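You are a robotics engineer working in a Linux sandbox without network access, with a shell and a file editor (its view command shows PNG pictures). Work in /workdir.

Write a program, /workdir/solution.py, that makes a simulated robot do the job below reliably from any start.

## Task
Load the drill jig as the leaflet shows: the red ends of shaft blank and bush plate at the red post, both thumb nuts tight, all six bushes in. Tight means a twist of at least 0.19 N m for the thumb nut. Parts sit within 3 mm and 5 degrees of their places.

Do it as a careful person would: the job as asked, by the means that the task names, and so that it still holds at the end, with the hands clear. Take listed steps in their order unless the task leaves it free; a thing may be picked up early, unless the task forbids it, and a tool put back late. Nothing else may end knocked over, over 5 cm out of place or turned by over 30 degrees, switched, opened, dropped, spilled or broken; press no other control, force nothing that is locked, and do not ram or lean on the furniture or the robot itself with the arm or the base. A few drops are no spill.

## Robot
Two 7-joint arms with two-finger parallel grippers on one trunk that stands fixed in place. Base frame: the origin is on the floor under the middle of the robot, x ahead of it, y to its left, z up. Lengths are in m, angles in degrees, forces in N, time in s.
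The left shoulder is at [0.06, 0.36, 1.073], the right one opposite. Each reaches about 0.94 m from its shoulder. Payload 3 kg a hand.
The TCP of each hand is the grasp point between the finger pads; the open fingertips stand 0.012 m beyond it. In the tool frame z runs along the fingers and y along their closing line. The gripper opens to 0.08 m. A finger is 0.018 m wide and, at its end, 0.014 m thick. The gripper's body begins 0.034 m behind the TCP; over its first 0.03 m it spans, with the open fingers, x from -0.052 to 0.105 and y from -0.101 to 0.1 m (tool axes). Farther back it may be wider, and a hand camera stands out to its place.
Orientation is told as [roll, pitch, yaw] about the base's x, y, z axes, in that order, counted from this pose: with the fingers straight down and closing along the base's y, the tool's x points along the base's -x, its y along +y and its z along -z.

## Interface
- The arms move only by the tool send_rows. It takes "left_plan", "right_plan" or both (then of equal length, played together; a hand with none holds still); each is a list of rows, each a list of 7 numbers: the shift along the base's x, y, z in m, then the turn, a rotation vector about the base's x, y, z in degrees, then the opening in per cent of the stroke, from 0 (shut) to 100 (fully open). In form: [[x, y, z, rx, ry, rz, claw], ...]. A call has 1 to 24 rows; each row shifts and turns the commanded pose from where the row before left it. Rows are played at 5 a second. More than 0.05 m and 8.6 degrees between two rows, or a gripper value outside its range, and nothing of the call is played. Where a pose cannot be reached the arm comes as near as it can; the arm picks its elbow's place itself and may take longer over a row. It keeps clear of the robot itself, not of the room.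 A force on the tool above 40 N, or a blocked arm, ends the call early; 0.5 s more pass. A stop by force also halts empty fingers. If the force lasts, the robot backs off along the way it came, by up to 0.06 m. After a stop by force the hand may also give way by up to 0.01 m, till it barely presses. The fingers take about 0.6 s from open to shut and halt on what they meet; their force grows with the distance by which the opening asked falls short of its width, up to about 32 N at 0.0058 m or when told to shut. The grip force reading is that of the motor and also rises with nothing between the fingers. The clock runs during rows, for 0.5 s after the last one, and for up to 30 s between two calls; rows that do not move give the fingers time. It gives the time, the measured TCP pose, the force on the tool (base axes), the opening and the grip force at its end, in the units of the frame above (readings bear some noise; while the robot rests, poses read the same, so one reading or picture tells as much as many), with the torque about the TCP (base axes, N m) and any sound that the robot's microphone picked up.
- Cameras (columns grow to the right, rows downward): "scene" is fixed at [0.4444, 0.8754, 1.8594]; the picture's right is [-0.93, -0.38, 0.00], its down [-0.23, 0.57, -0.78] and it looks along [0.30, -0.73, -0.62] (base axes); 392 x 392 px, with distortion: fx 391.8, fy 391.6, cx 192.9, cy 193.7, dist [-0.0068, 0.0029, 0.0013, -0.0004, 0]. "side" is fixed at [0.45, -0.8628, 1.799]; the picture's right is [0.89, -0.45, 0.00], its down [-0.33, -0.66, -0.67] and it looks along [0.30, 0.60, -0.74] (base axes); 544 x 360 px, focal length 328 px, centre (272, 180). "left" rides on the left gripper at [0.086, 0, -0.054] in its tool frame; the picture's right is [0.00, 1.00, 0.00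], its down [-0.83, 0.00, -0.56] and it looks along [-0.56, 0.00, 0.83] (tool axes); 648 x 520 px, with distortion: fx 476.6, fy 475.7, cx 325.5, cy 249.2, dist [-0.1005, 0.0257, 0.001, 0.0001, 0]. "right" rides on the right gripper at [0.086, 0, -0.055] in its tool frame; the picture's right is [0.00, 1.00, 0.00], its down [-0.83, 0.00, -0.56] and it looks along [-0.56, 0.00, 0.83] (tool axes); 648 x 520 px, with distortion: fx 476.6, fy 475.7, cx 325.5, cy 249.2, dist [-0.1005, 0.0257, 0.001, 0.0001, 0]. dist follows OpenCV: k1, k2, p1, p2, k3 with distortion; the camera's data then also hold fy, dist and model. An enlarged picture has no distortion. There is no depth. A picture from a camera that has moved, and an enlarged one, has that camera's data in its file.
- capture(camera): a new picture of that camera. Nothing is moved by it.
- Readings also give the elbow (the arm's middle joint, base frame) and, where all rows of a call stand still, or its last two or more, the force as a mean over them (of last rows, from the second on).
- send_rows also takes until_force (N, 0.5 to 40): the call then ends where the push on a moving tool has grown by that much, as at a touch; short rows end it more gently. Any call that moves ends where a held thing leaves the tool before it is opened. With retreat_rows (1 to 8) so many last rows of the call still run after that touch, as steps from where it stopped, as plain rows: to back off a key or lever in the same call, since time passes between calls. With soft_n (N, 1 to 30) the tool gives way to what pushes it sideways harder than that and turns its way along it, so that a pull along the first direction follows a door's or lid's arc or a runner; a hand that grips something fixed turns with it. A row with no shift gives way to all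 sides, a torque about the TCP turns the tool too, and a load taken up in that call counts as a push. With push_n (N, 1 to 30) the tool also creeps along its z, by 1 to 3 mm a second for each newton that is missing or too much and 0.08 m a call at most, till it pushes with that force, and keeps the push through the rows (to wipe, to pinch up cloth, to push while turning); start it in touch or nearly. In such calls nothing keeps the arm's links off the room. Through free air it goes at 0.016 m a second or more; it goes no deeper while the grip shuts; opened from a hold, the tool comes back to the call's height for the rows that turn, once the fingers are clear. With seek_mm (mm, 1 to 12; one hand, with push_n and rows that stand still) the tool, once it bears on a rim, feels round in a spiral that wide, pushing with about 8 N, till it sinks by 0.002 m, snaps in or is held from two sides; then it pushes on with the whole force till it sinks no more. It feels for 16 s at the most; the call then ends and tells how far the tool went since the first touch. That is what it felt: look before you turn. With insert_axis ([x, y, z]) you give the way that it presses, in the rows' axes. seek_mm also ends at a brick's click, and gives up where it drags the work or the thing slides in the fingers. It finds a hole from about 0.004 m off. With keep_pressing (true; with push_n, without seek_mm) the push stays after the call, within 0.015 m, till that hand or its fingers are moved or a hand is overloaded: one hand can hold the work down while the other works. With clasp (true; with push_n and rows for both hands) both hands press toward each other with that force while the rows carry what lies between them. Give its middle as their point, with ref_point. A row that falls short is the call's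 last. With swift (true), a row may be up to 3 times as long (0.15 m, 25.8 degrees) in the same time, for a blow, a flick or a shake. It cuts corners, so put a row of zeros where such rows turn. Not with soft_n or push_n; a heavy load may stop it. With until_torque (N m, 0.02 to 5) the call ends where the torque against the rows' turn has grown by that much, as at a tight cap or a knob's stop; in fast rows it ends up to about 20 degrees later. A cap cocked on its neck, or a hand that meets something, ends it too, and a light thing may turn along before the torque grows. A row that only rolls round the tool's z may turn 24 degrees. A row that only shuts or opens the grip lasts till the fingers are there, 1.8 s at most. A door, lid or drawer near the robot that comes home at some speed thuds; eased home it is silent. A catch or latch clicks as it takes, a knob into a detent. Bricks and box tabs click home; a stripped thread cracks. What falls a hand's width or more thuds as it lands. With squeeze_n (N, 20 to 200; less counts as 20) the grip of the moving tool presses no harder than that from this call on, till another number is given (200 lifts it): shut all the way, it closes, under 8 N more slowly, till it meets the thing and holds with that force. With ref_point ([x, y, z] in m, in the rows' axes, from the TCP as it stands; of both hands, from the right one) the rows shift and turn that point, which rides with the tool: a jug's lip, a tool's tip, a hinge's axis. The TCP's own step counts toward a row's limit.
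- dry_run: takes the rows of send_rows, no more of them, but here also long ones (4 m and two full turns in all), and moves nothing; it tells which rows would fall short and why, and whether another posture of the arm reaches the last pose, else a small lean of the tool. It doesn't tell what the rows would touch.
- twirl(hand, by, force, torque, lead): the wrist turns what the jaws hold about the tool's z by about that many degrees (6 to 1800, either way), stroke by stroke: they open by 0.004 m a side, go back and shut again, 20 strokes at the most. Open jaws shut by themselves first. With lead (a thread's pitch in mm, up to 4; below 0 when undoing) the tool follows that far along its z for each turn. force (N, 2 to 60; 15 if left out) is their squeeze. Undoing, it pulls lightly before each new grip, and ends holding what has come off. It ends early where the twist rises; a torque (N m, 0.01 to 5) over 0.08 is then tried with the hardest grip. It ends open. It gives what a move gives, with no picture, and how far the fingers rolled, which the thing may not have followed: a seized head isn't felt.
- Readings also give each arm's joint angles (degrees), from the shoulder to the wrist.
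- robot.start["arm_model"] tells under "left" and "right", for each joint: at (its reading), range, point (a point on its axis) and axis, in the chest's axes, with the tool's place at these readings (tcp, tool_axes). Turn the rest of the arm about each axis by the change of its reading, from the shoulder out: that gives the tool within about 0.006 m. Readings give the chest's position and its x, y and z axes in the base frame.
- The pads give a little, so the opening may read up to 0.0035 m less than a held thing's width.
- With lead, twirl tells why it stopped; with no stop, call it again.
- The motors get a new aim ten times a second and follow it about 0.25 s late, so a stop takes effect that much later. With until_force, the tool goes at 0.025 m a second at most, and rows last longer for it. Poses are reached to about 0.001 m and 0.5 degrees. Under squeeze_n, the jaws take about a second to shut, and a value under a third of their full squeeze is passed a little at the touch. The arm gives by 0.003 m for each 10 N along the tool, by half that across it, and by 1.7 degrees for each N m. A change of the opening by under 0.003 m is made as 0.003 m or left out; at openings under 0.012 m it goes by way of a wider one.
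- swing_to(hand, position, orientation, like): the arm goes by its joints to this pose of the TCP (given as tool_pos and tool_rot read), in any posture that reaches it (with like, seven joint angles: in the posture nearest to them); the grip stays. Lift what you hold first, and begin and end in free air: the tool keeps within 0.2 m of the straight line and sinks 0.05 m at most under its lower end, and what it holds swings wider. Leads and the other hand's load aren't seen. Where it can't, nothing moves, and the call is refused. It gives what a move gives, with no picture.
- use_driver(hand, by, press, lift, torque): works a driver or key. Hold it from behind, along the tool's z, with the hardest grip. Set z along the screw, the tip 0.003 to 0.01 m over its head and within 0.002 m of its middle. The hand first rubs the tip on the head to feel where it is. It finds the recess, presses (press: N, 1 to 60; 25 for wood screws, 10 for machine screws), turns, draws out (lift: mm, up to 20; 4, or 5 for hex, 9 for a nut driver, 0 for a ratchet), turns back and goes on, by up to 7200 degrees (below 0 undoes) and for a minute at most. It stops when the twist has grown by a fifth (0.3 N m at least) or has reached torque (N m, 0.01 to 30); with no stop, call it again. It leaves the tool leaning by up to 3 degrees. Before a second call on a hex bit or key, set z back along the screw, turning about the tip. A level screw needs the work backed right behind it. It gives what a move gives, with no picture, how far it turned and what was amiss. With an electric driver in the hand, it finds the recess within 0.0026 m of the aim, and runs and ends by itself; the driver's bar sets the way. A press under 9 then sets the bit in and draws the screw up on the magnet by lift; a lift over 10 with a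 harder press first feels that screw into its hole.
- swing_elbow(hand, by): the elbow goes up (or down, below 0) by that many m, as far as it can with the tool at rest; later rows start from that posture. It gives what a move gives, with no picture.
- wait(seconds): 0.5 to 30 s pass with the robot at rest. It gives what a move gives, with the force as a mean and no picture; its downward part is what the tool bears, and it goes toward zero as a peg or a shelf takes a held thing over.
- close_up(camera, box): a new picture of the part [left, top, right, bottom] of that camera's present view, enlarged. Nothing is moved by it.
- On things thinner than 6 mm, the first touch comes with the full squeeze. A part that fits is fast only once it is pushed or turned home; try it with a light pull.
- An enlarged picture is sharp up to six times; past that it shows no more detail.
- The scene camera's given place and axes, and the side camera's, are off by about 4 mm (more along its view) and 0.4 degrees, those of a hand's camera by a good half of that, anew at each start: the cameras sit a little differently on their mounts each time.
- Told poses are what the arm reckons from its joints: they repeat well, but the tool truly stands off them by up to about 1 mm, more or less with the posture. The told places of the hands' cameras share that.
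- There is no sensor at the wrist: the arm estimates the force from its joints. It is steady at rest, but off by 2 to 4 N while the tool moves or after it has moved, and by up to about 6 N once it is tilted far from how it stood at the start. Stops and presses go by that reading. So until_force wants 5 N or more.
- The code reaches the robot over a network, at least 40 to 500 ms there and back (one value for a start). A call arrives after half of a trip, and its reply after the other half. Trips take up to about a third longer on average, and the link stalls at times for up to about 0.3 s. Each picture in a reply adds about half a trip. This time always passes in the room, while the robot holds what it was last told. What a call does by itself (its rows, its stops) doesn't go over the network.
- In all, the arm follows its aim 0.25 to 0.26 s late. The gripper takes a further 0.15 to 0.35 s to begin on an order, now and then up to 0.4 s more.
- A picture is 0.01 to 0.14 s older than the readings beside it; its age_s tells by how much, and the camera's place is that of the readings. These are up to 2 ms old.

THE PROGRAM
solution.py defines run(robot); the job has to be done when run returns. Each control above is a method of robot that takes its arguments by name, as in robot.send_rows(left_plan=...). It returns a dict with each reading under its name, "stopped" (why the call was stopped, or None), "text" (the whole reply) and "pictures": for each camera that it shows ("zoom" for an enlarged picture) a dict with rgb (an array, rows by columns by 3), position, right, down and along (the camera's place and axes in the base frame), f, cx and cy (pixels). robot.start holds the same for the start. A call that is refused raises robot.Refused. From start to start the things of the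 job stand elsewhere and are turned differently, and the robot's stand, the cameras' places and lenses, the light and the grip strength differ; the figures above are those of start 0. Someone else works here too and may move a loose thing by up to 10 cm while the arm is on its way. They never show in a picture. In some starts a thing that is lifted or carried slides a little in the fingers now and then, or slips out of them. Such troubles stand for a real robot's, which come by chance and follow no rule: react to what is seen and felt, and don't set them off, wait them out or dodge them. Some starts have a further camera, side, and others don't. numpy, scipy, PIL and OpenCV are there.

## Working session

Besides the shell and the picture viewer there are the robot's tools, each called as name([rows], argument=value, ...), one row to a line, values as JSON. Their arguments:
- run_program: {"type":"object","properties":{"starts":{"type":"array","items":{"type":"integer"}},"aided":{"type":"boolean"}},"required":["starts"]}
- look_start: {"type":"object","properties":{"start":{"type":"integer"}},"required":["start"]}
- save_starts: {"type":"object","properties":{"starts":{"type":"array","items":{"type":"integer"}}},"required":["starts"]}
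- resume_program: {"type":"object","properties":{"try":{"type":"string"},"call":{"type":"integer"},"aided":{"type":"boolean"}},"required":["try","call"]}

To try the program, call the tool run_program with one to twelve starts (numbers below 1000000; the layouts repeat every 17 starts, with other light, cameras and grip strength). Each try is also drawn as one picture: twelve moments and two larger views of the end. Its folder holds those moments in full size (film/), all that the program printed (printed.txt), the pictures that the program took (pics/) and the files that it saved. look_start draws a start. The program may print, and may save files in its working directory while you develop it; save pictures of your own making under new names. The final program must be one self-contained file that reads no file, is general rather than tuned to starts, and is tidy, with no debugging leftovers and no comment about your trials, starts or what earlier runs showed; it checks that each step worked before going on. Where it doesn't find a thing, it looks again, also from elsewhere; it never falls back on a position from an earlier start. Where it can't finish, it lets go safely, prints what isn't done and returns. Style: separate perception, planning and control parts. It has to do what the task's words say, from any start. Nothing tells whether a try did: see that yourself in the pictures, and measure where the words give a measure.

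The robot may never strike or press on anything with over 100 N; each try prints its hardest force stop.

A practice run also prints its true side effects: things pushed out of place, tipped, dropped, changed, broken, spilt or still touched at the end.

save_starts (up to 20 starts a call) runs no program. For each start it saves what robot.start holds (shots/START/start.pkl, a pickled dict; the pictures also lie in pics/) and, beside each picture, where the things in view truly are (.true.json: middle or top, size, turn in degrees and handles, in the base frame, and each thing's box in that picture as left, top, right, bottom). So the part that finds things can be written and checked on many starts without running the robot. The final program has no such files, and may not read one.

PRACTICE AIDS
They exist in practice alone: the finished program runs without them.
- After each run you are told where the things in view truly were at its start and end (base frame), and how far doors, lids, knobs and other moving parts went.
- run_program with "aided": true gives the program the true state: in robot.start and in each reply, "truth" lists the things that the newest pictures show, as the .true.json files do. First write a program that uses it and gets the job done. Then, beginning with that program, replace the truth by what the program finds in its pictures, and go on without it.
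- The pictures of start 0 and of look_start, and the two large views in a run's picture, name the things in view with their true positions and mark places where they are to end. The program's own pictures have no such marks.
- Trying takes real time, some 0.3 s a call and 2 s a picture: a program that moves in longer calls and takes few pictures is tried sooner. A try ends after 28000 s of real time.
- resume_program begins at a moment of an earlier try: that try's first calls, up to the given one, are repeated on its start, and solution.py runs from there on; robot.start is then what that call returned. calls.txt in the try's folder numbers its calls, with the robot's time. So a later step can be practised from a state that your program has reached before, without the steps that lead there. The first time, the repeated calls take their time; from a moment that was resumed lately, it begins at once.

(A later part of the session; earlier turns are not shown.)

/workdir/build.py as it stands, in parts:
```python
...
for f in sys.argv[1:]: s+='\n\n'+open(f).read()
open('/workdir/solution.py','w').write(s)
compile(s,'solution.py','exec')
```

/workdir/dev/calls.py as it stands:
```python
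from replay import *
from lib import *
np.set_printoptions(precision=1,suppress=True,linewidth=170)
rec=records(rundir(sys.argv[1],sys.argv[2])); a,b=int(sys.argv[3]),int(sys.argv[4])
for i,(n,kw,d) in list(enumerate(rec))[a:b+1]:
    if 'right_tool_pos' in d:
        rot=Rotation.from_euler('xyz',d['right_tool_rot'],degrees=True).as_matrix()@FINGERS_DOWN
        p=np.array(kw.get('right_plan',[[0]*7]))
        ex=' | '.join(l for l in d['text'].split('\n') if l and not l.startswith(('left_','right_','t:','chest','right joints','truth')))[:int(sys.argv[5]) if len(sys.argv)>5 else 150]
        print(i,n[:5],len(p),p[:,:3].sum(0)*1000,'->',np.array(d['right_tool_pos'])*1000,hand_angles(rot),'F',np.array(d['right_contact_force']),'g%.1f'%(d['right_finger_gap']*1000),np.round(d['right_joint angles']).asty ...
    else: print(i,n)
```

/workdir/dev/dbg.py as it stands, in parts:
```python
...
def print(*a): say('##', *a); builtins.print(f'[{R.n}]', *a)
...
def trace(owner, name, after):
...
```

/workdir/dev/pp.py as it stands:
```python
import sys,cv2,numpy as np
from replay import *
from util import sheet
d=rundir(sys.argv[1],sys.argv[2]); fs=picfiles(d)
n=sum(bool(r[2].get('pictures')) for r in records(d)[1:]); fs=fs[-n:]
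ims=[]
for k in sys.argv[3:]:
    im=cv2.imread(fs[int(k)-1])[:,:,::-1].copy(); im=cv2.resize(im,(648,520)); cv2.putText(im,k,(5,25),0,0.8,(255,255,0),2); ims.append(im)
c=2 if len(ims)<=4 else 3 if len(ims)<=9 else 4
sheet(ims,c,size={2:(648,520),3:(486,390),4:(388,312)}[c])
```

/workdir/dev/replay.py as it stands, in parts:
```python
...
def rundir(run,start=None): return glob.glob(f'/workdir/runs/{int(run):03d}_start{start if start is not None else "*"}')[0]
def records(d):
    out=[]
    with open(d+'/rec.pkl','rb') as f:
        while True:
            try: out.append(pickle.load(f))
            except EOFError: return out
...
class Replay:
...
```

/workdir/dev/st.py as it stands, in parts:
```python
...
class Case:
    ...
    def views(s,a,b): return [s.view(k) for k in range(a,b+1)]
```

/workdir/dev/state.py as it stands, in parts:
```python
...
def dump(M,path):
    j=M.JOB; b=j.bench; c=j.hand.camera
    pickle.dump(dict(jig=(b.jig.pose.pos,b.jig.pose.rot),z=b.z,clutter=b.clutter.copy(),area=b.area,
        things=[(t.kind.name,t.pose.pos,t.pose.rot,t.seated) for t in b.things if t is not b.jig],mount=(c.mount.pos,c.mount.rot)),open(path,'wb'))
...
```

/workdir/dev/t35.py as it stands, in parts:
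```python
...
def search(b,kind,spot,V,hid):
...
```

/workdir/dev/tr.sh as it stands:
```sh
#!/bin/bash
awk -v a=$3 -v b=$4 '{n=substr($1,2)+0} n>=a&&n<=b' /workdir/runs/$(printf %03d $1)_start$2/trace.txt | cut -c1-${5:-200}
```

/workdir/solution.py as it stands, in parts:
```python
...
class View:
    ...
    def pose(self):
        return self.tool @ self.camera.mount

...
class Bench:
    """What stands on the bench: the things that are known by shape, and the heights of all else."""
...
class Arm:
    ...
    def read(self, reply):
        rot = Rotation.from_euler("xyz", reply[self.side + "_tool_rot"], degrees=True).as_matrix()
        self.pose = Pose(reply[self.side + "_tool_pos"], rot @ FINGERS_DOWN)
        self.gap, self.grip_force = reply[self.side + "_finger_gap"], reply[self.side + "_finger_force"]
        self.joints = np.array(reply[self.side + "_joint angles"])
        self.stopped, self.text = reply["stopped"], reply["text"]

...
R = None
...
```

```bash
cd /workdir/dev; ./tr.sh 25 48 370 430 220 | cut -c1-220; python3 calls.py 25 48 412 427 100
```

```text
[370 p94 924s] again 1 thumb nut [ 474.3 -443.3  803.4] up 1.00 s0.91 err [-0.7 -0.3 -3.6] tilt 180 yaw 77.0
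[376 p95 934s] take gap 24.6 hold [-0.3 -0.  17.7] [180.   0. 180.] joints [  9.    6.8 -19.2 152.1   6.   21.5 -75.6] 
[378 p96 939s] fit_held thumb nut moved [ 0.5 -0.1 -0.4] [-0.  -0.4  0. ] err [-1.3 -0.4 -4.2] tilt 180 yaw 78.0 
[378 p96 939s] correction [-0.1 -0.6 -0.1] yaw -0.04 
[384 p96 947s] insert off goal [0.5 0.4 9.1] F [-0.9 -2.7  6.6] 
[385 p96 1012s] twirl {'hand': 'right', 'by': 1500, 'force': 40, 'torque': 0.3, 'lead': 1.25} fingers rolled: 1070.0 | strokes: 7 z 869.5
[391 p96 1080s] twirl {'hand': 'right', 'by': 1500, 'force': 40, 'torque': 0.3, 'lead': 1.25} fingers rolled: 900.0 | strokes: 6 z 871.7
[394 p96 1144s] twirl {'hand': 'right', 'by': 1500, 'force': 40, 'torque': 0.3, 'lead': 1.25} fingers rolled: 900.0 | strokes: 6 z 870.6
[396 p96 1208s] twirl {'hand': 'right', 'by': 1500, 'force': 40, 'torque': 0.3, 'lead': 1.25} fingers rolled: 900.0 | strokes: 6 z 871.0
[400 p96 1273s] twirl {'hand': 'right', 'by': 1500, 'force': 40, 'torque': 0.3, 'lead': 1.25} fingers rolled: 900.0 | strokes: 6 z 871.9
[403 p96 1338s] twirl {'hand': 'right', 'by': 1500, 'force': 40, 'torque': 0.3, 'lead': 1.25} fingers rolled: 900.0 | strokes: 6 z 871.3
[406 p96 1403s] twirl {'hand': 'right', 'by': 1500, 'force': 40, 'torque': 0.3, 'lead': 1.25} fingers rolled: 900.0 | strokes: 6 z 871.3
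[411 p96 1469s] twirl {'hand': 'right', 'by': 1500, 'force': 40, 'torque': 0.3, 'lead': 1.25} fingers rolled: 900.0 | strokes: 6 z 873.0
[413 p96 1471s] screw_down False 
[415 p97 1473s] is_seated False err [-0.7  1.6 -1.3] tilt 180 yaw -100.0 
[427 p97 1486s] Traceback (most recent call last):
[427 p97 1486s] end, cpu 380
412 send_ 2 [ 0.2 -0.3 -0.9] -> [ 621.4 -145.6  871.6] [-115.2    0.1    0.1] F [ 2.6 -1.3 -1.4] g38.1 [ 57  31 -38 115  28  43 118] 
413 send_ 3 [0. 0. 0.] -> [ 621.4 -145.7  871.6] [-115.2    0.1    0.1] F [ 2.6 -1.4 -1.4] g35.2 [ 57  31 -38 115  28  43 118] 
414 send_ 7 [ 0.  0. 45.] -> [ 621.  -145.6  917.2] [-115.2    0.1    0.1] F [ 2.4 -1.3  0.7] g35.2 [ 66  29 -48 115  29  49 117] 
415 close_up
416 send_ 19 [18.5 -5.6 25.2] -> [ 624.7 -147.4  921.7] [-141.1    3.4   -0. ] F [ 1.9 -1.9 -0.9] g35.2 [ 89  84 -94 112  87  90 118] right hand out of reach, approached as far as the arm can: row 5 (row 5: joint 7 at its end (1 is at
417 send_ 19 [17.5 -5.3 23.8] -> [ 624.9 -146.5  921.7] [-141.2    3.4   -0. ] F [ 2.1 -2.1 -1.1] g35.2 [ 89  84 -94 111  87  90 118] right hand out of reach, approached as far as the arm can: row 1 (row 1: joint 7 at its end (1 is at
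418 send_ 18 [17.2 -5.2 23.4] -> [ 624.9 -146.5  921.7] [-141.7    3.4    0. ] F [ 2.3 -2.2 -1. ] g35.2 [ 89  88 -95 111  89  92 119] right hand out of reach, approached as far as the arm can: row 2 (row 2: joint 7 at its end (1 is at
419 send_ 17 [15.2 -4.5 20.6] -> [ 624.9 -146.5  921.8] [-141.7    3.4    0. ] F [ 2.3 -2.2 -0.9] g35.2 [ 89  88 -95 111  89  92 119] right hand out of reach, approached as far as the arm can: row 1 (row 1: joint 7 at its end (1 is at
420 send_ 17 [16.7 -5.  22.7] -> [ 624.9 -146.5  921.7] [-141.7    3.4    0. ] F [ 2.3 -2.2 -0.9] g35.2 [ 89  88 -95 111  89  92 119] right hand out of reach, approached as far as the arm can: row 2 (row 2: joint 7 at its end (1 is at
421 send_ 17 [15.7 -4.7 21.3] -> [ 624.9 -146.5  921.8] [-141.7    3.4    0. ] F [ 2.3 -2.2 -0.9] g35.2 [ 89  88 -95 111  89  92 119] right hand out of reach, approached as far as the arm can: row 1 (row 1: joint 7 at its end (1 is at
422 send_ 16 [-16.2  -0.   24.3] -> [ 624.9 -146.5  921.8] [-141.7    3.4    0. ] F [ 2.3 -2.3 -0.9] g35.2 [ 89  88 -95 111  89  92 119] right hand out of reach, approached as far as the arm can: row 2 (row 2: joint 7 at its end (1 is at
423 send_ 16 [-15.1  -0.   22.7] -> [ 624.9 -146.5  921.8] [-141.7    3.4    0. ] F [ 2.3 -2.2 -1. ] g35.2 [ 89  88 -95 111  89  92 119] right hand out of reach, approached as far as the arm can: row 1 (row 1: joint 7 at its end (1 is at
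424 send_ 16 [-16.2  -0.   24.3] -> [ 624.9 -146.5  921.8] [-141.7    3.4    0. ] F [ 2.3 -2.4 -0.9] g35.2 [ 89  88 -95 111  89  92 119] right hand out of reach, approached as far as the arm can: row 2 (row 2: joint 7 at its end (1 is at
425 send_ 16 [-15.1  -0.   22.7] -> [ 624.9 -146.5  921.8] [-141.7    3.4    0. ] F [ 2.2 -2.3 -0.9] g35.2 [ 89  88 -95 111  89  92 119] right hand out of reach, approached as far as the arm can: row 1 (row 1: joint 7 at its end (1 is at
426 send_ 16 [-16.2  -0.   24.3] -> [ 624.9 -146.5  921.8] [-141.7    3.4    0. ] F [ 2.2 -2.3 -1. ] g35.2 [ 89  88 -95 111  89  92 119] right hand out of reach, approached as far as the arm can: row 2 (row 2: joint 7 at its end (1 is at
427 send_ 16 [-15.1  -0.   22.7] -> [ 624.9 -146.5  921.8] [-141.7    3.4    0. ] F [ 2.2 -2.2 -1. ] g35.2 [ 89  88 -95 111  89  92 119] right hand out of reach, approached as far as the arm can: row 1 (row 1: joint 7 at its end (1 is at
```

```bash
cd /workdir/dev; ./tr.sh 25 50 100 470 200 | grep -v "correction\|fit_held\|is_seated\|insert\|take gap\|send_rows"
```

```text
[110 p41 305s] DROP vee block [ 601.2 -529.1  938.9] tilt 102
[114 p41 317s] ## Setback: the vee block was thrown.
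[120 p43 327s] recognise vee block guess [ 601.2 -529.1  814.9] -> None err [-61.8  30.9  -3.1] tilt 90 yaw -116.0 (17s)
[148 p56 402s] remap 13 views (4s)
[153 p58 420s] recognise vee block guess [ 666.1 -557.   814.9] -> vee block [ 663.2 -559.1  818.1] up 0.00 s0.67 err [0.2 0.9 0.1] tilt 90 yaw -116.0 col 0.90 (25s)
[153 p58 420s] PLAN vee block [ 663.2 -559.1  818.1] up 0.00 s0.67 err [0.2 0.9 0.1] tilt 90 yaw -116.0 :: c22.0 g16.1 sw0 firm 1 seat -62 room4 sh0 pick [154. -35.   0.] place [-180.   55.    0.] too
[155 p59 456s] again 1 vee block [ 663.2 -559.5  817.8] up 0.00 s0.99 err [ 0.2  0.5 -0.2] tilt 90 yaw -116.0
[166 p60 477s] ## Setback: the vee block slipped out of the fingers.
[173 p62 494s] recognise vee block guess [ 721.7 -167.8  830.9] -> None err [43.7 22.2  7.9] tilt 90 yaw -173.0 (24s)
[204 p75 578s] remap 13 views (3s)
[208 p77 591s] recognise vee block guess [ 726.1 -163.   828.9] -> None err [48.1 27.   5.9] tilt 90 yaw -173.0 (19s)
[212 p79 617s] recognise vee block guess [ 678.1 -189.   814.9] -> vee block [ 678.7 -188.8  822.7] up -0.01 s0.92 err [ 0.7  1.2 -0.3] tilt 90 yaw -173.0 col 0.75 (17s)
[212 p79 617s] ## Setback: the hand has no room at the vee block.
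[242 p92 707s] remap 13 views 
[247 p94 720s] recognise vee block guess [ 726.1 -161.   828.9] -> None err [48.1 29.   5.9] tilt 90 yaw -173.0 (14s)
[251 p96 741s] recognise vee block guess [ 680.1 -189.   814.9] -> vee block [ 678.5 -189.   822.9] up -0.00 s0.94 err [ 0.5  1.  -0.1] tilt 90 yaw -173.0 col 0.75 (15s)
[251 p96 741s] ## Setback: the hand has no room at the vee block.
[282 p109 832s] remap 13 views 
[286 p111 842s] recognise vee block guess [ 724.1 -161.   828.9] -> None err [46.1 29.   5.9] tilt 90 yaw -173.0 (13s)
[290 p113 863s] recognise vee block guess [ 678.1 -189.   814.9] -> vee block [ 678.6 -188.9  822.1] up -0.00 s0.95 err [ 0.6  1.1 -0.9] tilt 90 yaw -173.0 col 0.77 (15s)
[290 p113 863s] ## Setback: the hand has no room at the vee block.
[320 p126 951s] remap 13 views 
[324 p128 963s] recognise vee block guess [ 728.1 -163.   828.9] -> None err [50.1 27.   5.9] tilt 90 yaw -173.0 (14s)
[329 p130 985s] recognise vee block guess [ 684.1 -189.   825.9] -> vee block [ 678.4 -189.2  822.7] up 0.00 s0.92 err [ 0.4  0.8 -0.3] tilt 90 yaw -173.0 col 0.79 (13s)
[329 p130 985s] ## Setback: the hand has no room at the vee block.
[359 p143 1076s] remap 13 views 
[363 p145 1087s] recognise vee block guess [ 726.1 -163.   828.9] -> None err [48.1 27.   5.9] tilt 90 yaw -173.0 (19s)
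[367 p147 1113s] recognise vee block guess [ 678.1 -189.   814.9] -> vee block [ 678.5 -189.2  823. ] up -0.00 s0.94 err [ 0.5  0.8 -0. ] tilt 90 yaw -173.0 col 0.77 (23s)
[367 p147 1113s] ## Setback: the hand has no room at the vee block.
[398 p160 1204s] remap 13 views (3s)
[402 p162 1217s] recognise vee block guess [ 722.1 -165.   828.9] -> None err [44.1 25.   5.9] tilt 90 yaw -173.0 (24s)
[406 p164 1248s] recognise vee block guess [ 678.1 -189.   814.9] -> vee block [ 678.6 -189.2  822.9] up -0.00 s0.93 err [ 0.6  0.8 -0.1] tilt 90 yaw -173.0 col 0.78 (23s)
[406 p164 1248s] PLAN vee block [ 678.6 -189.2  822.9] up -0.00 s0.93 err [ 0.6  0.8 -0.1] tilt 90 yaw -173.0 :: c51.4 g17.2 sw0 firm 0 seat None room4 sh0 pick [ 8. 17.  0.] place [ 60. -32.  -0.] to
[408 p165 1281s] again 1 vee block [ 678.  -189.6  822.9] up -0.00 s0.84 err [ 0.   0.4 -0.1] tilt 90 yaw -173.0
[421 p166 1308s] set_down [ 599.1 -532.5  817.9] [ 60.   0. -90.] 
[425 p168 1315s] recognise vee block guess [ 586.1 -525.   814.9] -> vee block [ 585.6 -525.1  818.3] up 0.00 s0.78 err [0.6 0.9 0.3] tilt 90 yaw -120.0 col 0.93 (19s)
[426 p168 1337s] PLAN vee block [ 585.6 -525.1  818.3] up 0.00 s0.78 err [0.6 0.9 0.3] tilt 90 yaw -120.0 :: c18.6 g13.7 sw0 firm 1 seat -62 room4 sh0 pick [150.  55.  -0.] place [  0. -35.  -0.] tool
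[429 p169 1374s] again 1 vee block [ 585.7 -525.9  818.1] up 0.00 s0.72 err [0.7 0.1 0.1] tilt 90 yaw -120.0
[450 p172 1417s] PLAN shaft blank [ 574.2 -229.3  819.2] up 1.00 s0.65 err [0.2 0.7 0.2] tilt 0 yaw 90.0 :: c3.8 g1.3 sw0 firm 1 seat 0 room4 sh0 pick [90.  0.  0.] place [-90.   0.   0.] tool [16.  4
[452 p173 1422s] again 1 shaft blank [ 573.8 -229.5  819.1] up 1.00 s0.94 err [-0.2  0.5  0.1] tilt 0 yaw 90.0
[461 p174 1436s] ## Setback: the shaft blank slipped out of the fingers.
[462 p174 1438s] recognise shaft blank guess [ 572.9 -119.2  818.9] -> None err [-0.5  0.8 -0.1] tilt 31 yaw 90.0 
```

```bash
cd /workdir/dev; ./tr.sh 25 50 1170 1640 200 | grep -v "correction\|fit_held\|is_seated\|insert\|take gap\|send_rows\|-> None" | cut -c1-210;  ./tr.sh 25 48 310 372 200 | cut -c1-200
```

```text
[1176 p350 3565s] DROP drill bush [671.3 -71.4 908.9] tilt 78
[1180 p350 3575s] ## Setback: the drill bush was thrown.
[1215 p365 3663s] remap 13 views (4s)
[1312 p406 4154s] recognise drill bush guess [ 746.1 -373.   825.9] -> drill bush [ 741.3 -374.8  814.2] up 0.07 s0.87 err [ 19.3 -72.8 -40.8] tilt 0 yaw -118.0 col 0.62 (15s)
[1312 p406 4154s] ## Setback: the hand has no room at the drill bush.
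[1340 p419 4242s] remap 13 views (4s)
[1364 p431 4369s] recognise drill bush guess [ 578.1 -163.   828.9] -> drill bush [ 576.5 -161.6  807.5] up 0.36 s0.92 err [-145.5   -5.6  -47.5] tilt 0 yaw -97.0 col 1.00 
[1364 p431 4369s] PLAN drill bush [ 576.5 -161.6  807.5] up 0.36 s0.92 err [-145.5   -5.6  -47.5] tilt 0 yaw -97.0 :: c23.2 g9.0 sw0 firm 1 seat None room4 sh0 pick [-2.  0.  0.] place [60.  0.  0.] t
[1366 p432 4401s] again 1 drill bush [ 576.4 -160.   807.5] up 0.36 snan err [-145.6   -4.   -47.5] tilt 0 yaw -97.0
[1371 p434 4409s] again 2 drill bush [ 576.4 -159.8  807.5] up 0.36 s0.17 err [-145.6   -3.8  -47.5] tilt 0 yaw -97.0
[1371 p434 4409s] ## Setback: the drill bush is no longer there.
[1377 p436 4418s] recognise drill bush guess [ 576.5 -161.6  807.5] -> drill bush [ 576.5 -160.6  807.9] up 0.00 s0.94 err [-145.5   -4.6  -47.1] tilt 0 yaw -97.0 col 1.00 
[1377 p436 4418s] ## Setback: the hand has no room at the drill bush.
[1408 p449 4510s] remap 13 views (4s)
[1552 p511 5117s] remap 13 views (3s)
[1598 p533 5324s] recognise drill bush guess [ 746.1 -371.   822.9] -> drill bush [ 741.4 -374.2  816.8] up 0.02 s0.68 err [ 19.4 -72.2 -38.2] tilt 0 yaw -118.0 col 0.50 (12s)
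[1598 p533 5324s] PLAN drill bush [ 741.4 -374.2  816.8] up 0.02 s0.68 err [ 19.4 -72.2 -38.2] tilt 0 yaw -118.0 :: c45.7 g6.8 sw2 firm 0 seat None room4 sh0 pick [-36.  14.   7.] place [56. 23. -0.] 
[1600 p534 5357s] again 1 drill bush [ 741.4 -374.2  816.8] up 0.02 snan err [ 19.4 -72.2 -38.2] tilt 0 yaw -118.0
[1604 p536 5364s] again 2 drill bush [ 741.1 -374.5  816.8] up 0.02 s0.70 err [ 19.1 -72.5 -38.2] tilt 0 yaw -118.0
[1612 p537 5380s] ## Setback: the fingers didn't close on the drill bush.
[1618 p539 5392s] recognise drill bush guess [ 741.1 -374.5  816.8] -> drill bush [ 740.6 -374.2  824.1] up 0.00 s0.69 err [ 18.6 -72.2 -30.9] tilt 0 yaw -118.0 col 0.46 (13s)
[1618 p539 5392s] PLAN drill bush [ 740.6 -374.2  824.1] up 0.00 s0.69 err [ 18.6 -72.2 -30.9] tilt 0 yaw -118.0 :: c45.1 g7.3 sw1 firm 0 seat None room4 sh0 pick [142. -11.   0.] place [-93. -11.   0
[1620 p540 5428s] again 1 drill bush [ 737.2 -373.4  824.1] up 0.00 s0.38 err [ 15.2 -71.4 -30.9] tilt 0 yaw -118.0
[1626 p542 5442s] again 2 drill bush [ 740.9 -374.3  823.8] up 0.00 s0.64 err [ 18.9 -72.3 -31.2] tilt 0 yaw -118.0
[1636 p543 5463s] ## Setback: the fingers didn't close on the drill bush.
[311 p86 678s] again 1 thumb nut [ 491.2 -143.9  807. ] up 1.00 s0.94 err [-1.8  0.1  0. ] tilt 0 yaw -164.0
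[316 p87 687s] send_rows {} stopped in row 6 : the held thing left the tool;  z 845.6
[316 p87 687s] ## Setback: the thumb nut slipped out of the fingers.
[321 p89 693s] recognise thumb nut guess [ 490.6 -144.1  805.8] -> thumb nut [ 492.9 -145.   806.7] up 1.00 s0.97 err [-1.1  1.  -0.3] tilt 0 yaw -165.0 col 0.86 
[321 p89 693s] PLAN thumb nut [ 492.9 -145.   806.7] up 1.00 s0.97 err [-1.1  1.  -0.3] tilt 0 yaw -165.0 :: c0.5 g0.0 sw0 firm 1 seat 134 room4 sh8 pick [60.  0.  0.] place [60.  0.  0.] tool [ 0.  1
[323 p90 696s] again 1 thumb nut [ 492.6 -146.4  807.3] up 1.00 s1.00 err [-1.4 -0.4  0.3] tilt 0 yaw -165.0
[332 p91 709s] take gap 24.6 hold [-0.5  0.  16.1] [ 180.     0.4 -180. ] joints [ 12.3  13.5  13.1 140.7  -7.7  26.6 -27.9] 
[334 p92 714s] fit_held thumb nut moved [ 0.4 -0.1 -0.1] [ 0.  -0.3  0. ] err [-1.2 -0.3 -0.7] tilt 1 yaw -165.0 
[334 p92 714s] correction [-0.3  0.1 -0.1] yaw -0.06 
[340 p92 721s] send_rows {'until_force': 8} stopped in row 7 : FORCE;  z 878.6
[340 p92 721s] insert off goal [-0.2 -1.4  8.9] F [-1.5 -4.1  0.7] 
[341 p92 787s] twirl {'hand': 'right', 'by': 1500, 'force': 40, 'torque': 0.3, 'lead': 1.25} fingers rolled: 1100.0 | strokes: 7 z 874.2
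[345 p92 852s] twirl {'hand': 'right', 'by': 1500, 'force': 40, 'torque': 0.3, 'lead': 1.25} fingers rolled: 900.0 | strokes: 6 z 869.1
[351 p92 883s] twirl {'hand': 'right', 'by': 1500, 'force': 40, 'torque': 0.3, 'lead': 1.25} fingers rolled: 135.0 | strokes: 3 | stopped: the twist at the wrist rose to the torque asked for z 870.6
[358 p92 898s] twist (-100,) z 870.2 gap 24.6 
[365 p92 917s] twirl {'hand': 'right', 'by': 1500, 'force': 40, 'torque': 0.3, 'lead': 1.25} fingers rolled: 1.0 | strokes: 2 | stopped: the twist at the wrist rose to the torque asked for z 871.4
[366 p92 918s] screw_down True 
[368 p93 920s] is_seated True err [-0.5  1.3 -1.2] tilt 0 yaw 167.0 
[368 p93 920s] PLAN thumb nut [ 474.7 -442.   803.2] up 1.00 s0.86 err [-0.3  1.  -3.8] tilt 180 yaw 77.0 :: c0.7 g0.2 sw0 firm 1 seat -134 room4 sh8 pick [60.  0.  0.] place [60.  0.  0.] tool [ 0. 1
[370 p94 924s] again 1 thumb nut [ 474.3 -443.3  803.4] up 1.00 s0.91 err [-0.7 -0.3 -3.6] tilt 180 yaw 77.0
```

```bash
cd /workdir/dev; ./tr.sh 25 48 255 310 200 | grep "recognise\|DROP\|remap"| cut -c1-200; python3 pp.py 25 50 405 406 430 431 435 436 532 533 537
```

```text
[263 p75 576s] recognise thumb nut guess [ 495.  -449.7  805.8] -> thumb nut [ 474.1 -442.3  804.8] up 0.98 s0.88 err [-0.9  0.7 -2.2] tilt 180 yaw 77.0 col 0.86 (10s)
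[267 p77 590s] recognise thumb nut guess [ 474.1 -442.3  804.8] -> thumb nut [ 474.7 -442.   803.2] up 1.00 s0.86 err [-0.3  1.  -3.8] tilt 180 yaw 77.0 col 0.90 
[277 p79 612s] DROP thumb nut [ 496.1 -138.8  961.7] tilt 89
[287 p81 631s] recognise thumb nut guess [ 496.1 -138.8  805.8] -> thumb nut [ 495.8 -138.4  812.5] up 0.00 s0.93 err [-1.2  0.6 -0.5] tilt 90 yaw -72.0 col 0.79 
[306 p85 667s] recognise thumb nut guess [ 487.6 -142.8  805.8] -> thumb nut [ 491.5 -143.1  806.6] up 1.00 s0.88 err [-1.5  0.9 -0.4] tilt 0 yaw -164.0 col 0.84 
```

View /workdir/dev/t.png

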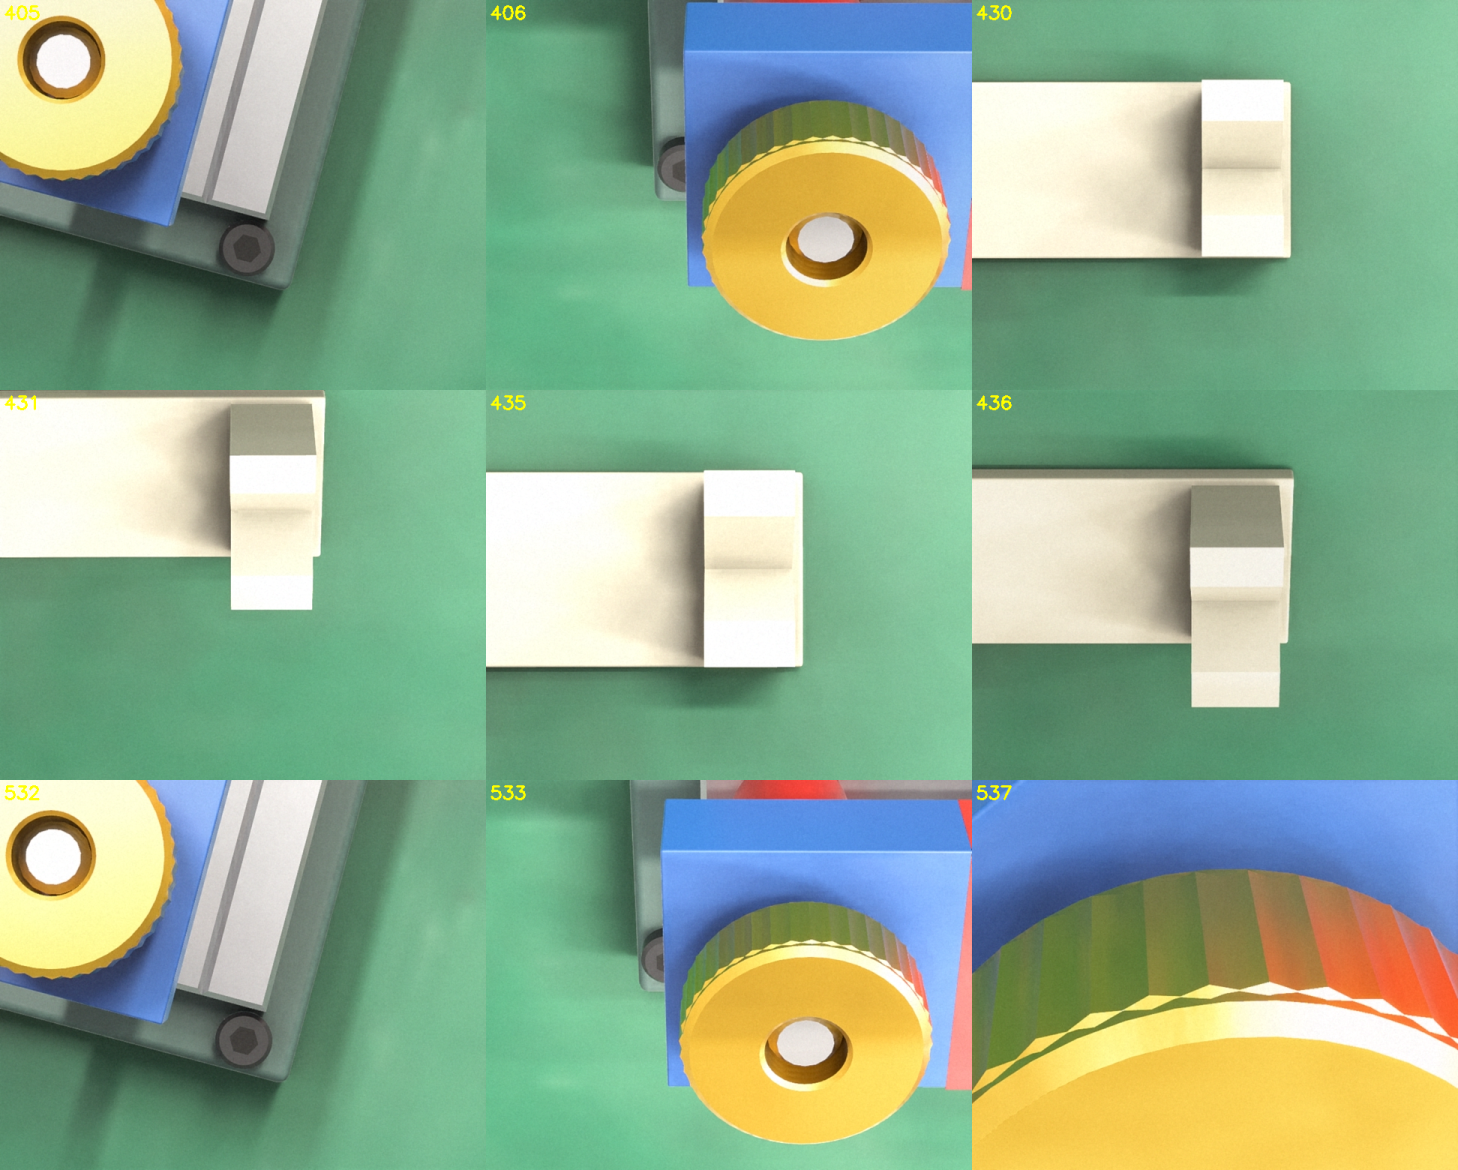

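```bash
cd /workdir/dev; grep -c swing_to ../runs/025_start*/calls.txt; python3 - <<'E'
from replay import *
import glob
rec=records(rundir('25','48')); print(rec[0][2]['arm_model']['right']['range'])
for d in sorted(glob.glob('../runs/02[0-5]_start*')):
    try: rec=records(d)
    except Exception as e: continue
    j=[round(r['right_joint angles'][6]) for n,kw,r in rec if n=='twirl']
    j3=[round(r['right_joint angles'][2]) for n,kw,r in rec if n=='twirl']
    print(d[8:],j,max(map(abs,j3),default=0),end=' ; ')
    for i,(n,kw,r) in enumerate(rec):
        if n=='swing_to': print('\n  SWING',i,np.round(rec[i-1][2]['right_joint angles']),np.round(r['right_joint angles']),r['stopped'],r['t']-rec[i-1][2]['t'])
E
```

```text
../runs/025_start41/calls.txt:1
../runs/025_start48/calls.txt:1
../runs/025_start50/calls.txt:0
../runs/025_start51/calls.txt:1
[[-164.0, 164.0], [-99.0, 99.0], [-164.0, 164.0], [6.0, 174.0], [-164.0, 164.0], [-33.0, 179.0], [-209.0, 119.0]]
020_start1 [114, 114, -70, 71, 112, 112, -32, 53] 24 ; 020_start10 [98, 99, -67, 76, 118, 119, -21, 63] 41 ; 020_start11 [] 0 ; 020_start12 [119, 119, -70, 71, 116, 117, -34, 56] 27 ; 020_start13 [] 0 ; 020_start14 [100, 119, -74, 47, 118, 119, -38, 51] 38 ; 020_start15 [119, 119, -73, 46, 118, 118, -28, 60] 36 ; 020_start16 [118, 119, -53, 60, 105, 115, -33, 56] 24 ; 020_start3 [119, 119, -60, 55, 119, 119, -66, 77] 36 ; 020_start4 [] 0 ; 020_start5 [119, 119, -35, 56, 119, 118, -42, 50] 38 ; 020_start9 [92, 100, -57, 72, 119, 119, -67, 50] 39 ; 021_start34 [] 0 ; 021_start36 [] 0 ; 021_start39 [] 0 ; 021_start40 [] 0 ; 021_start41 [] 0 ; 021_start43 [] 0 ; 022_start34 [118, 118, -20, 67, 119, 118, -34, 53] 48 ; 022_start36 [97, 98, -64, 52, 119, 119, -56, 57] 42 ; 022_start39 [119, 119, -19, 48, 119, 119, -31,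 53] 39 ; 022_start40 [119, 119, -65, 49, 119, 118, -51, 59] 46 ; 022_start41 [119, 119, -90, -87, 116, 81, 117, 116, 116, 118, -1, 117, 117, 116, 2, 119] 24 ; 022_start43 [95, 101, -12, -93, 101, 101, -58, 56] 20 ; 023_start35 [115, 114, -69, 68, 111, 111, -24, 58] 24 ; 023_start37 [118, 119, -61, 51, 119, 119, -63, 75] 34 ; 023_start38 [119, 119, -30, 55, 117, 117, -35, 75] 24 ; 023_start42 [95, 94, -72, 17, 93, 102, -9, 22] 118 ; 023_start45 [120, 119, -53, 62, 116, 117, -64, 56] 24 ; 023_start46 [119, 119, -43, 67, 119, 118, 14, 20, 73] 27 ; 023_start47 [99, 118, -25, 59, 119, 119, -36, 51] 34 ; 023_start49 [94, 95, -100, 42, 102, 102, -78, -74, 42] 122 ; 024_start44 [119, 119, 64, 44, 119, 119, -53, 64] 53 ; 024_start48 [118, 116, 31, -82, 119, 118, -39, 76] 123 ; 024_start50 [116, 119, -59, 54, 114, 115, -33, 53] 28 ; 024_start51 [117, 119, -31, -55, 106, 107, -11, -70] 124 ; 025_start41 [119, 119, -10, -144, -60, -58, 52, 116, 117, -125, -65, 21, -59, 54] 28 ; 
  SWING 246 [ 135.    4. -107.  118.    4.   62.  -88.] [ -5. -21.  -1. 127.  -0.  74.  -7.] None 4.899999999999977
025_start48 [119, 119, 66, 45, 118, 119, 118, 118, 119, 119, 119, 119] 40 ; 
  SWING 309 [-91.  29. 125. 134. -26.  67.  49.] [ -2. -44.  -1. 153.  -1.  70.  -3.] None 4.400000000000091
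025_start50 [117, 119, -65, 51, 106, 116, -62, 80] 28 ; 025_start51 [96, 119, -34, 50, 119, 118, -41, 70] 45 ; 
  SWING 225 [-78. -35.  64. 143.  46.  31. -16.] [  1. -40.  -1. 154.  -1.  66.   0.] None 3.2000000000000455
```

```bash
cd /workdir/dev; cat > rc.py <<'E'
"""Collect the close-view recognitions of recorded runs: (run,start,call,kind,guess,pics,truth,result)"""
import re,glob,pickle
out=[]
for f in sorted(glob.glob('/workdir/runs/02[1-9]_start*/trace.txt')):
    run,start=re.search(r'(\d+)_start(\d+)',f).groups(); set_back=False
    for l in open(f):
        if 'Setback' in l or 'set_down' in l: set_back=True
        m=re.match(r'\[(\d+) p(\d+) \S+ recognise (vee block|thumb nut|drill bush) guess \[([^\]]*)\] -> (.*)',l)
        if m and set_back and not m[5].startswith('None'):
            r=re.match(r'\w+ \w+ \[([^\]]*)\] up (\S+) s(\S+) (?:err \[([^\]]*)\] tilt (\S+))?',m[5])
            out.append(dict(run=int(run),start=int(start),call=int(m[1]),pic=int(m[2]),kind=m[3],guess=[float(v) for v in m[4].split()],pos=[float(v) for v in r[1].split()],up=float(r[2]),s=float(r[3]),err=r[4] and [float(v) for v in r[4].split()],tilt=r[5] and float(r[5])))
pickle.dump(out,open('rc.pkl','wb')); print(len(out))
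import numpy as np
for o in out:
    if not o['err'] or np.abs(o['err']).max()>2.5 or abs(np.cos(np.radians(o['tilt']))-o['up'])>0.15: print(o)
E
python3 rc.py | cut -c1-230 | head -40
```

```text
253
{'run': 22, 'start': 39, 'call': 193, 'pic': 62, 'kind': 'thumb nut', 'guess': [489.6, -115.7, 807.9], 'pos': [490.5, -115.0, 808.0], 'up': -1.0, 's': 0.86, 'err': [0.5, 0.0, 1.0], 'tilt': 0.0}
{'run': 22, 'start': 39, 'call': 265, 'pic': 81, 'kind': 'thumb nut', 'guess': [492.0, -114.5, 807.9], 'pos': [490.3, -115.0, 808.1], 'up': -1.0, 's': 0.84, 'err': [0.3, 0.0, 1.1], 'tilt': 0.0}
{'run': 22, 'start': 40, 'call': 530, 'pic': 149, 'kind': 'drill bush', 'guess': [620.0, -293.5, 861.8], 'pos': [622.6, -295.6, 855.2], 'up': 0.99, 's': 0.77, 'err': [0.6, 1.4, -9.8], 'tilt': 180.0}
{'run': 23, 'start': 38, 'call': 129, 'pic': 48, 'kind': 'vee block', 'guess': [671.0, -284.1, 830.6], 'pos': [668.3, -296.8, 830.4], 'up': 0.0, 's': 0.75, 'err': [0.3, 0.2, -0.6], 'tilt': 0.0}
{'run': 23, 'start': 38, 'call': 602, 'pic': 160, 'kind': 'drill bush', 'guess': [641.3, -82.3, 825.6], 'pos': [649.2, -85.8, 808.1], 'up': -0.14, 's': 0.89, 'err': [0.2, -80.8, -13.9], 'tilt': 69.0}
{'run': 23, 'start': 46, 'call': 149, 'pic': 59, 'kind': 'vee block', 'guess': [637.9, -630.1, 815.5], 'pos': [638.1, -631.1, 814.8], 'up': 0.0, 's': 0.76, 'err': [1.1, -0.1, -0.2], 'tilt': 0.0}
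{'run': 24, 'start': 44, 'call': 90, 'pic': 39, 'kind': 'vee block', 'guess': [618.1, -385.4, 815.5], 'pos': [627.4, -402.2, 815.2], 'up': -1.0, 's': 0.84, 'err': [0.4, -0.2, 0.2], 'tilt': 0.0}
{'run': 25, 'start': 41, 'call': 277, 'pic': 85, 'kind': 'thumb nut', 'guess': [575.1, -95.5, 807.1], 'pos': [552.6, -101.3, 808.4], 'up': 0.94, 's': 0.61, 'err': [-1.4, 2.7, 1.4], 'tilt': 180.0}
{'run': 25, 'start': 48, 'call': 114, 'pic': 45, 'kind': 'drill bush', 'guess': [549.1, -354.3, 820.8], 'pos': [561.1, -350.7, 806.1], 'up': -0.03, 's': 0.75, 'err': [-2.9, 1.3, -1.9], 'tilt': 90.0}
{'run': 25, 'start': 48, 'call': 263, 'pic': 75, 'kind': 'thumb nut', 'guess': [495.0, -449.7, 805.8], 'pos': [474.1, -442.3, 804.8], 'up': 0.98, 's': 0.88, 'err': [-0.9, 0.7, -2.2], 'tilt': 180.0}
{'run': 25, 'start': 48, 'call': 267, 'pic': 77, 'kind': 'thumb nut', 'guess': [474.1, -442.3, 804.8], 'pos': [474.7, -442.0, 803.2], 'up': 1.0, 's': 0.86, 'err': [-0.3, 1.0, -3.8], 'tilt': 180.0}
{'run': 25, 'start': 50, 'call': 1312, 'pic': 406, 'kind': 'drill bush', 'guess': [746.1, -373.0, 825.9], 'pos': [741.3, -374.8, 814.2], 'up': 0.07, 's': 0.87, 'err': [19.3, -72.8, -40.8], 'tilt': 0.0}
{'run': 25, 'start': 50, 'call': 1364, 'pic': 431, 'kind': 'drill bush', 'guess': [578.1, -163.0, 828.9], 'pos': [576.5, -161.6, 807.5], 'up': 0.36, 's': 0.92, 'err': [-145.5, -5.6, -47.5], 'tilt': 0.0}
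{'run': 25, 'start': 50, 'call': 1377, 'pic': 436, 'kind': 'drill bush', 'guess': [576.5, -161.6, 807.5], 'pos': [576.5, -160.6, 807.9], 'up': 0.0, 's': 0.94, 'err': [-145.5, -4.6, -47.1], 'tilt': 0.0}
{'run': 25, 'start': 50, 'call': 1598, 'pic': 533, 'kind': 'drill bush', 'guess': [746.1, -371.0, 822.9], 'pos': [741.4, -374.2, 816.8], 'up': 0.02, 's': 0.68, 'err': [19.4, -72.2, -38.2], 'tilt': 0.0}
{'run': 25, 'start': 50, 'call': 1618, 'pic': 539, 'kind': 'drill bush', 'guess': [741.1, -374.5, 816.8], 'pos': [740.6, -374.2, 824.1], 'up': 0.0, 's': 0.69, 'err': [18.6, -72.2, -30.9], 'tilt': 0.0}
{'run': 25, 'start': 50, 'call': 1642, 'pic': 545, 'kind': 'drill bush', 'guess': [740.9, -374.3, 823.8], 'pos': [740.8, -374.3, 824.1], 'up': 0.0, 's': 0.67, 'err': [18.8, -72.3, -30.9], 'tilt': 0.0}
{'run': 25, 'start': 50, 'call': 1664, 'pic': 551, 'kind': 'drill bush', 'guess': [740.9, -374.1, 824.2], 'pos': [741.2, -373.9, 824.0], 'up': 0.0, 's': 0.65, 'err': [19.2, -71.9, -31.0], 'tilt': 0.0}
{'run': 25, 'start': 50, 'call': 1689, 'pic': 557, 'kind': 'drill bush', 'guess': [740.8, -374.1, 824.1], 'pos': [741.0, -374.2, 824.0], 'up': 0.0, 's': 0.69, 'err': [19.0, -72.2, -31.0], 'tilt': 0.0}
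{'run': 25, 'start': 50, 'call': 1710, 'pic': 563, 'kind': 'drill bush', 'guess': [740.9, -374.2, 824.0], 'pos': [740.9, -374.3, 824.0], 'up': 0.0, 's': 0.66, 'err': [18.9, -72.3, -31.0], 'tilt': 0.0}
{'run': 25, 'start': 50, 'call': 1733, 'pic': 569, 'kind': 'drill bush', 'guess': [741.0, -374.3, 824.1], 'pos': [740.8, -374.1, 824.4], 'up': 0.0, 's': 0.64, 'err': [18.8, -72.1, -30.6], 'tilt': 0.0}
{'run': 25, 'start': 50, 'call': 1752, 'pic': 575, 'kind': 'drill bush', 'guess': [740.9, -374.0, 824.4], 'pos': [740.7, -374.2, 824.4], 'up': 0.0, 's': 0.64, 'err': [18.7, -72.2, -30.6], 'tilt': 0.0}
{'run': 25, 'start': 50, 'call': 1776, 'pic': 581, 'kind': 'drill bush', 'guess': [740.9, -374.4, 824.2], 'pos': [741.0, -374.1, 823.6], 'up': 0.0, 's': 0.68, 'err': [19.0, -72.1, -31.4], 'tilt': 0.0}
{'run': 25, 'start': 50, 'call': 1797, 'pic': 587, 'kind': 'drill bush', 'guess': [741.2, -374.3, 823.6], 'pos': [740.6, -374.4, 824.2], 'up': 0.0, 's': 0.66, 'err': [18.6, -72.4, -30.8], 'tilt': 0.0}
{'run': 25, 'start': 50, 'call': 1821, 'pic': 593, 'kind': 'drill bush', 'guess': [740.8, -374.2, 824.3], 'pos': [740.9, -374.2, 824.0], 'up': 0.0, 's': 0.65, 'err': [18.9, -72.2, -31.0], 'tilt': 0.0}
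{'run': 25, 'start': 51, 'call': 253, 'pic': 78, 'kind': 'thumb nut', 'guess': [534.7, -100.2, 806.9], 'pos': [507.1, -108.2, 808.3], 'up': 0.98, 's': 0.65, 'err': [-2.9, 0.8, 1.3], 'tilt': 180.0}
```

```bash
cd /workdir/dev; cat replay.py; ./tr.sh 25 41 275 500 170 | grep "twirl\|twist\|screw\|recognise thumb\|is_seated"; df -h /workdir | tail -1
```

```text
import pickle,glob,sys,cv2,numpy as np
def rundir(run,start=None): return glob.glob(f'/workdir/runs/{int(run):03d}_start{start if start is not None else "*"}')[0]
def records(d):
    out=[]
    with open(d+'/rec.pkl','rb') as f:
        while True:
            try: out.append(pickle.load(f))
            except EOFError: return out
def picfiles(d):
    fs=[f for f in glob.glob(d+'/pics/*.png') if not f.split('/')[-1].startswith('000_')]
    return sorted(fs,key=lambda f:int(f.split('/')[-1].split('_')[0]))
class End(BaseException): pass
class Replay:
    class Refused(Exception): pass
    def __init__(s,d,until=10**9):
        s.rec=records(d); s.start=s.rec[0][2]; s.i=0; s.until=until
        n=sum(bool(r[2].get('pictures')) for r in s.rec[1:]); s.files=picfiles(d)[-n:]; s.k=0
    def __getattr__(s,name):
        def g(**kw):
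            s.i+=1
            if s.i>=len(s.rec) or s.i>s.until: raise End('end of record')
            n,k,d=s.rec[s.i]
            if n!=name: raise End(f'diverged at {s.i}: {name} vs {n}')
            d=dict(d)
            if d.get('pictures'):
                d['pictures']={c:dict(p,rgb=cv2.imread(s.files[s.k])[:,:,::-1].copy()) for c,p in d['pictures'].items()}; s.k+=1
            return d
        return g
[277 p85 612s] recognise thumb nut guess [575.1 -95.5 807.1] -> thumb nut [ 552.6 -101.3  808.4] up 0.94 s0.61 err [-1.4  2.7  1.4] tilt 180 yaw 81.0 col 0.75 (14s)
[281 p87 630s] recognise thumb nut guess [ 552.6 -101.3  808.4] -> thumb nut [ 554.  -102.7  806.9] up -1.00 s0.84 err [-0.   1.3 -0.1] tilt 180 yaw 81.0 col 0.75 
[300 p91 679s] recognise thumb nut guess [ 586.1 -413.2  807.1] -> thumb nut [ 582.7 -416.9  812.8] up 0.00 s0.94 err [ 0.7  0.1 -0.2] tilt 90 yaw 2.0 col 0.89 (13s)
[315 p95 733s] recognise thumb nut guess [ 582.1 -417.2  807.1] -> thumb nut [ 583.7 -417.   812.5] up 0.00 s0.96 err [ 0.7  1.  -0.5] tilt 90 yaw 90.0 col 0.59 
[334 p99 774s] recognise thumb nut guess [ 536.1 -453.2  807.1] -> thumb nut [ 539.3 -454.5  807.5] up 1.00 s0.84 err [0.3 0.5 0.5] tilt 0 yaw 15.0 col 0.92 
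[351 p102 864s] twirl {'hand': 'right', 'by': 1500, 'force': 40, 'torque': 0.233, 'lead': 1.25} fingers rolled: 1060.0 | strokes: 7 z 874.5
[354 p102 929s] twirl {'hand': 'right', 'by': 1500, 'force': 40, 'torque': 0.233, 'lead': 1.25} fingers rolled: 900.0 | strokes: 6 z 870.9
[357 p102 1001s] twirl {'hand': 'right', 'by': 1500, 'force': 40, 'torque': 0.233, 'lead': 1.25} fingers rolled: 629.0 | strokes: 7 z 873.0
[362 p102 1068s] twirl {'hand': 'right', 'by': 1500, 'force': 40, 'torque': 0.233, 'lead': 1.25} fingers rolled: 328.0 | strokes: 9 | stopped: the twist at the wrist rose
[369 p102 1084s] twist (-100,) z 871.0 gap 24.8 
[376 p102 1124s] twirl {'hand': 'right', 'by': 1500, 'force': 40, 'torque': 0.233, 'lead': 1.25} fingers rolled: 61.0 | strokes: 4 | stopped: the twist at the wrist rose 
[383 p102 1137s] twist (-100,) z 871.8 gap 24.8 
[388 p102 1175s] twirl {'hand': 'right', 'by': 1500, 'force': 40, 'torque': 0.233, 'lead': 1.25} fingers rolled: 61.0 | strokes: 4 | stopped: the twist at the wrist rose 
[395 p102 1188s] twist (-100,) z 871.1 gap 24.8 
[398 p102 1203s] twirl {'hand': 'right', 'by': 1500, 'force': 40, 'torque': 0.233, 'lead': 1.25} fingers rolled: 2.0 | strokes: 2 | stopped: the twist at the wrist rose t
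[399 p102 1205s] screw_down True 
[401 p103 1207s] is_seated True err [-0.2  1.2  0.5] tilt 0 yaw -11.0 
[420 p106 1302s] twirl {'hand': 'right', 'by': 1500, 'force': 40, 'torque': 0.22899999999999998, 'lead': 1.25} fingers rolled: 1050.0 | strokes: 7 z 877.3
[423 p106 1368s] twirl {'hand': 'right', 'by': 1500, 'force': 40, 'torque': 0.22899999999999998, 'lead': 1.25} fingers rolled: 900.0 | strokes: 6 z 869.4
[428 p106 1436s] twirl {'hand': 'right', 'by': 1500, 'force': 40, 'torque': 0.22899999999999998, 'lead': 1.25} fingers rolled: 445.0 | strokes: 7 | stopped: the twist at 
[431 p106 1447s] twist (-100,) z 870.5 gap 24.8 
[436 p106 1476s] twirl {'hand': 'right', 'by': 1500, 'force': 40, 'torque': 0.22899999999999998, 'lead': 1.25} fingers rolled: 60.0 | strokes: 3 | stopped: the twist at t
[443 p106 1489s] twist (-100,) z 870.8 gap 24.8 
[448 p106 1542s] twirl {'hand': 'right', 'by': 1500, 'force': 40, 'torque': 0.22899999999999998, 'lead': 1.25} fingers rolled: 201.0 | strokes: 6 | stopped: the twist at 
[452 p106 1554s] twist (-100,) z 870.2 gap 24.8 
[455 p106 1589s] twirl {'hand': 'right', 'by': 1500, 'force': 40, 'torque': 0.22899999999999998, 'lead': 1.25} fingers rolled: 61.0 | strokes: 4 | stopped: the twist at t
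[460 p106 1600s] twist (-100,) z 870.4 gap 24.8 
[467 p106 1619s] twirl {'hand': 'right', 'by': 1500, 'force': 40, 'torque': 0.22899999999999998, 'lead': 1.25} fingers rolled: 2.0 | strokes: 2 | stopped: the twist at th
[468 p106 1620s] screw_down True 
[470 p107 1622s] is_seated True err [-0.5  1.3  0. ] tilt 0 yaw 72.0 
[491 p111 1656s] is_seated True err [-0.6  0.1  0.4] tilt 0 yaw -46.0 
/dev/vda        252G  5.5G   76G   7% /
```

```bash
cd /workdir/dev; mkdir -p cases; cat > grab.py <<'E'
"""grab.py RUN START: replay a run with its own program and save the state at each small-kind recognition"""
import sys,types
from replay import *
run,start=sys.argv[1:3]; d=rundir(run,start)
M=types.ModuleType('sol'); sys.modules['sol']=M; exec(open(d+'/solution.py').read(),M.__dict__)
M.say=lambda *a: None
rec=M.Bench.recognise
def hook(b,th,views):
    r=rec(b,th,views)
    if th.kind in M.SMALL_KINDS and views:
        c=views[0].camera
        pickle.dump(dict(jig=(b.jig.pose.pos,b.jig.pose.rot),z=b.z,clutter=b.clutter.astype(np.float16),area=b.area,surveys=b.surveys,
            things=[(t.kind.name,t.pose.pos,t.pose.rot,t.seated) for t in b.things if t is not b.jig],mount=(c.mount.pos,c.mount.rot),
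            kind=th.kind.name,guess=(th.pose.pos,th.pose.rot),pics=list(range(M.R.npic-len(views)+1,M.R.npic+1)),
            result=r and (r.pose.pos,r.pose.rot,r.support),truth=getattr(M.R,'now',[])),open(f'cases/{run}_{start}_{M.R.n}.pkl','wb'))
    return r
M.Bench.recognise=hook
try: M.run(Replay(d),save=False)
except BaseException as e: print(run,start,repr(e))
E
(for a in "25 48" "25 41" "25 51" "24 44" "24 48"; do python3 grab.py $a; done > g1.txt 2>&1 &) ; (for a in "25 50" "24 50" "24 51"; do python3 grab.py $a; done > g2.txt 2>&1 &); sleep 5; echo started
```

```text
started
```

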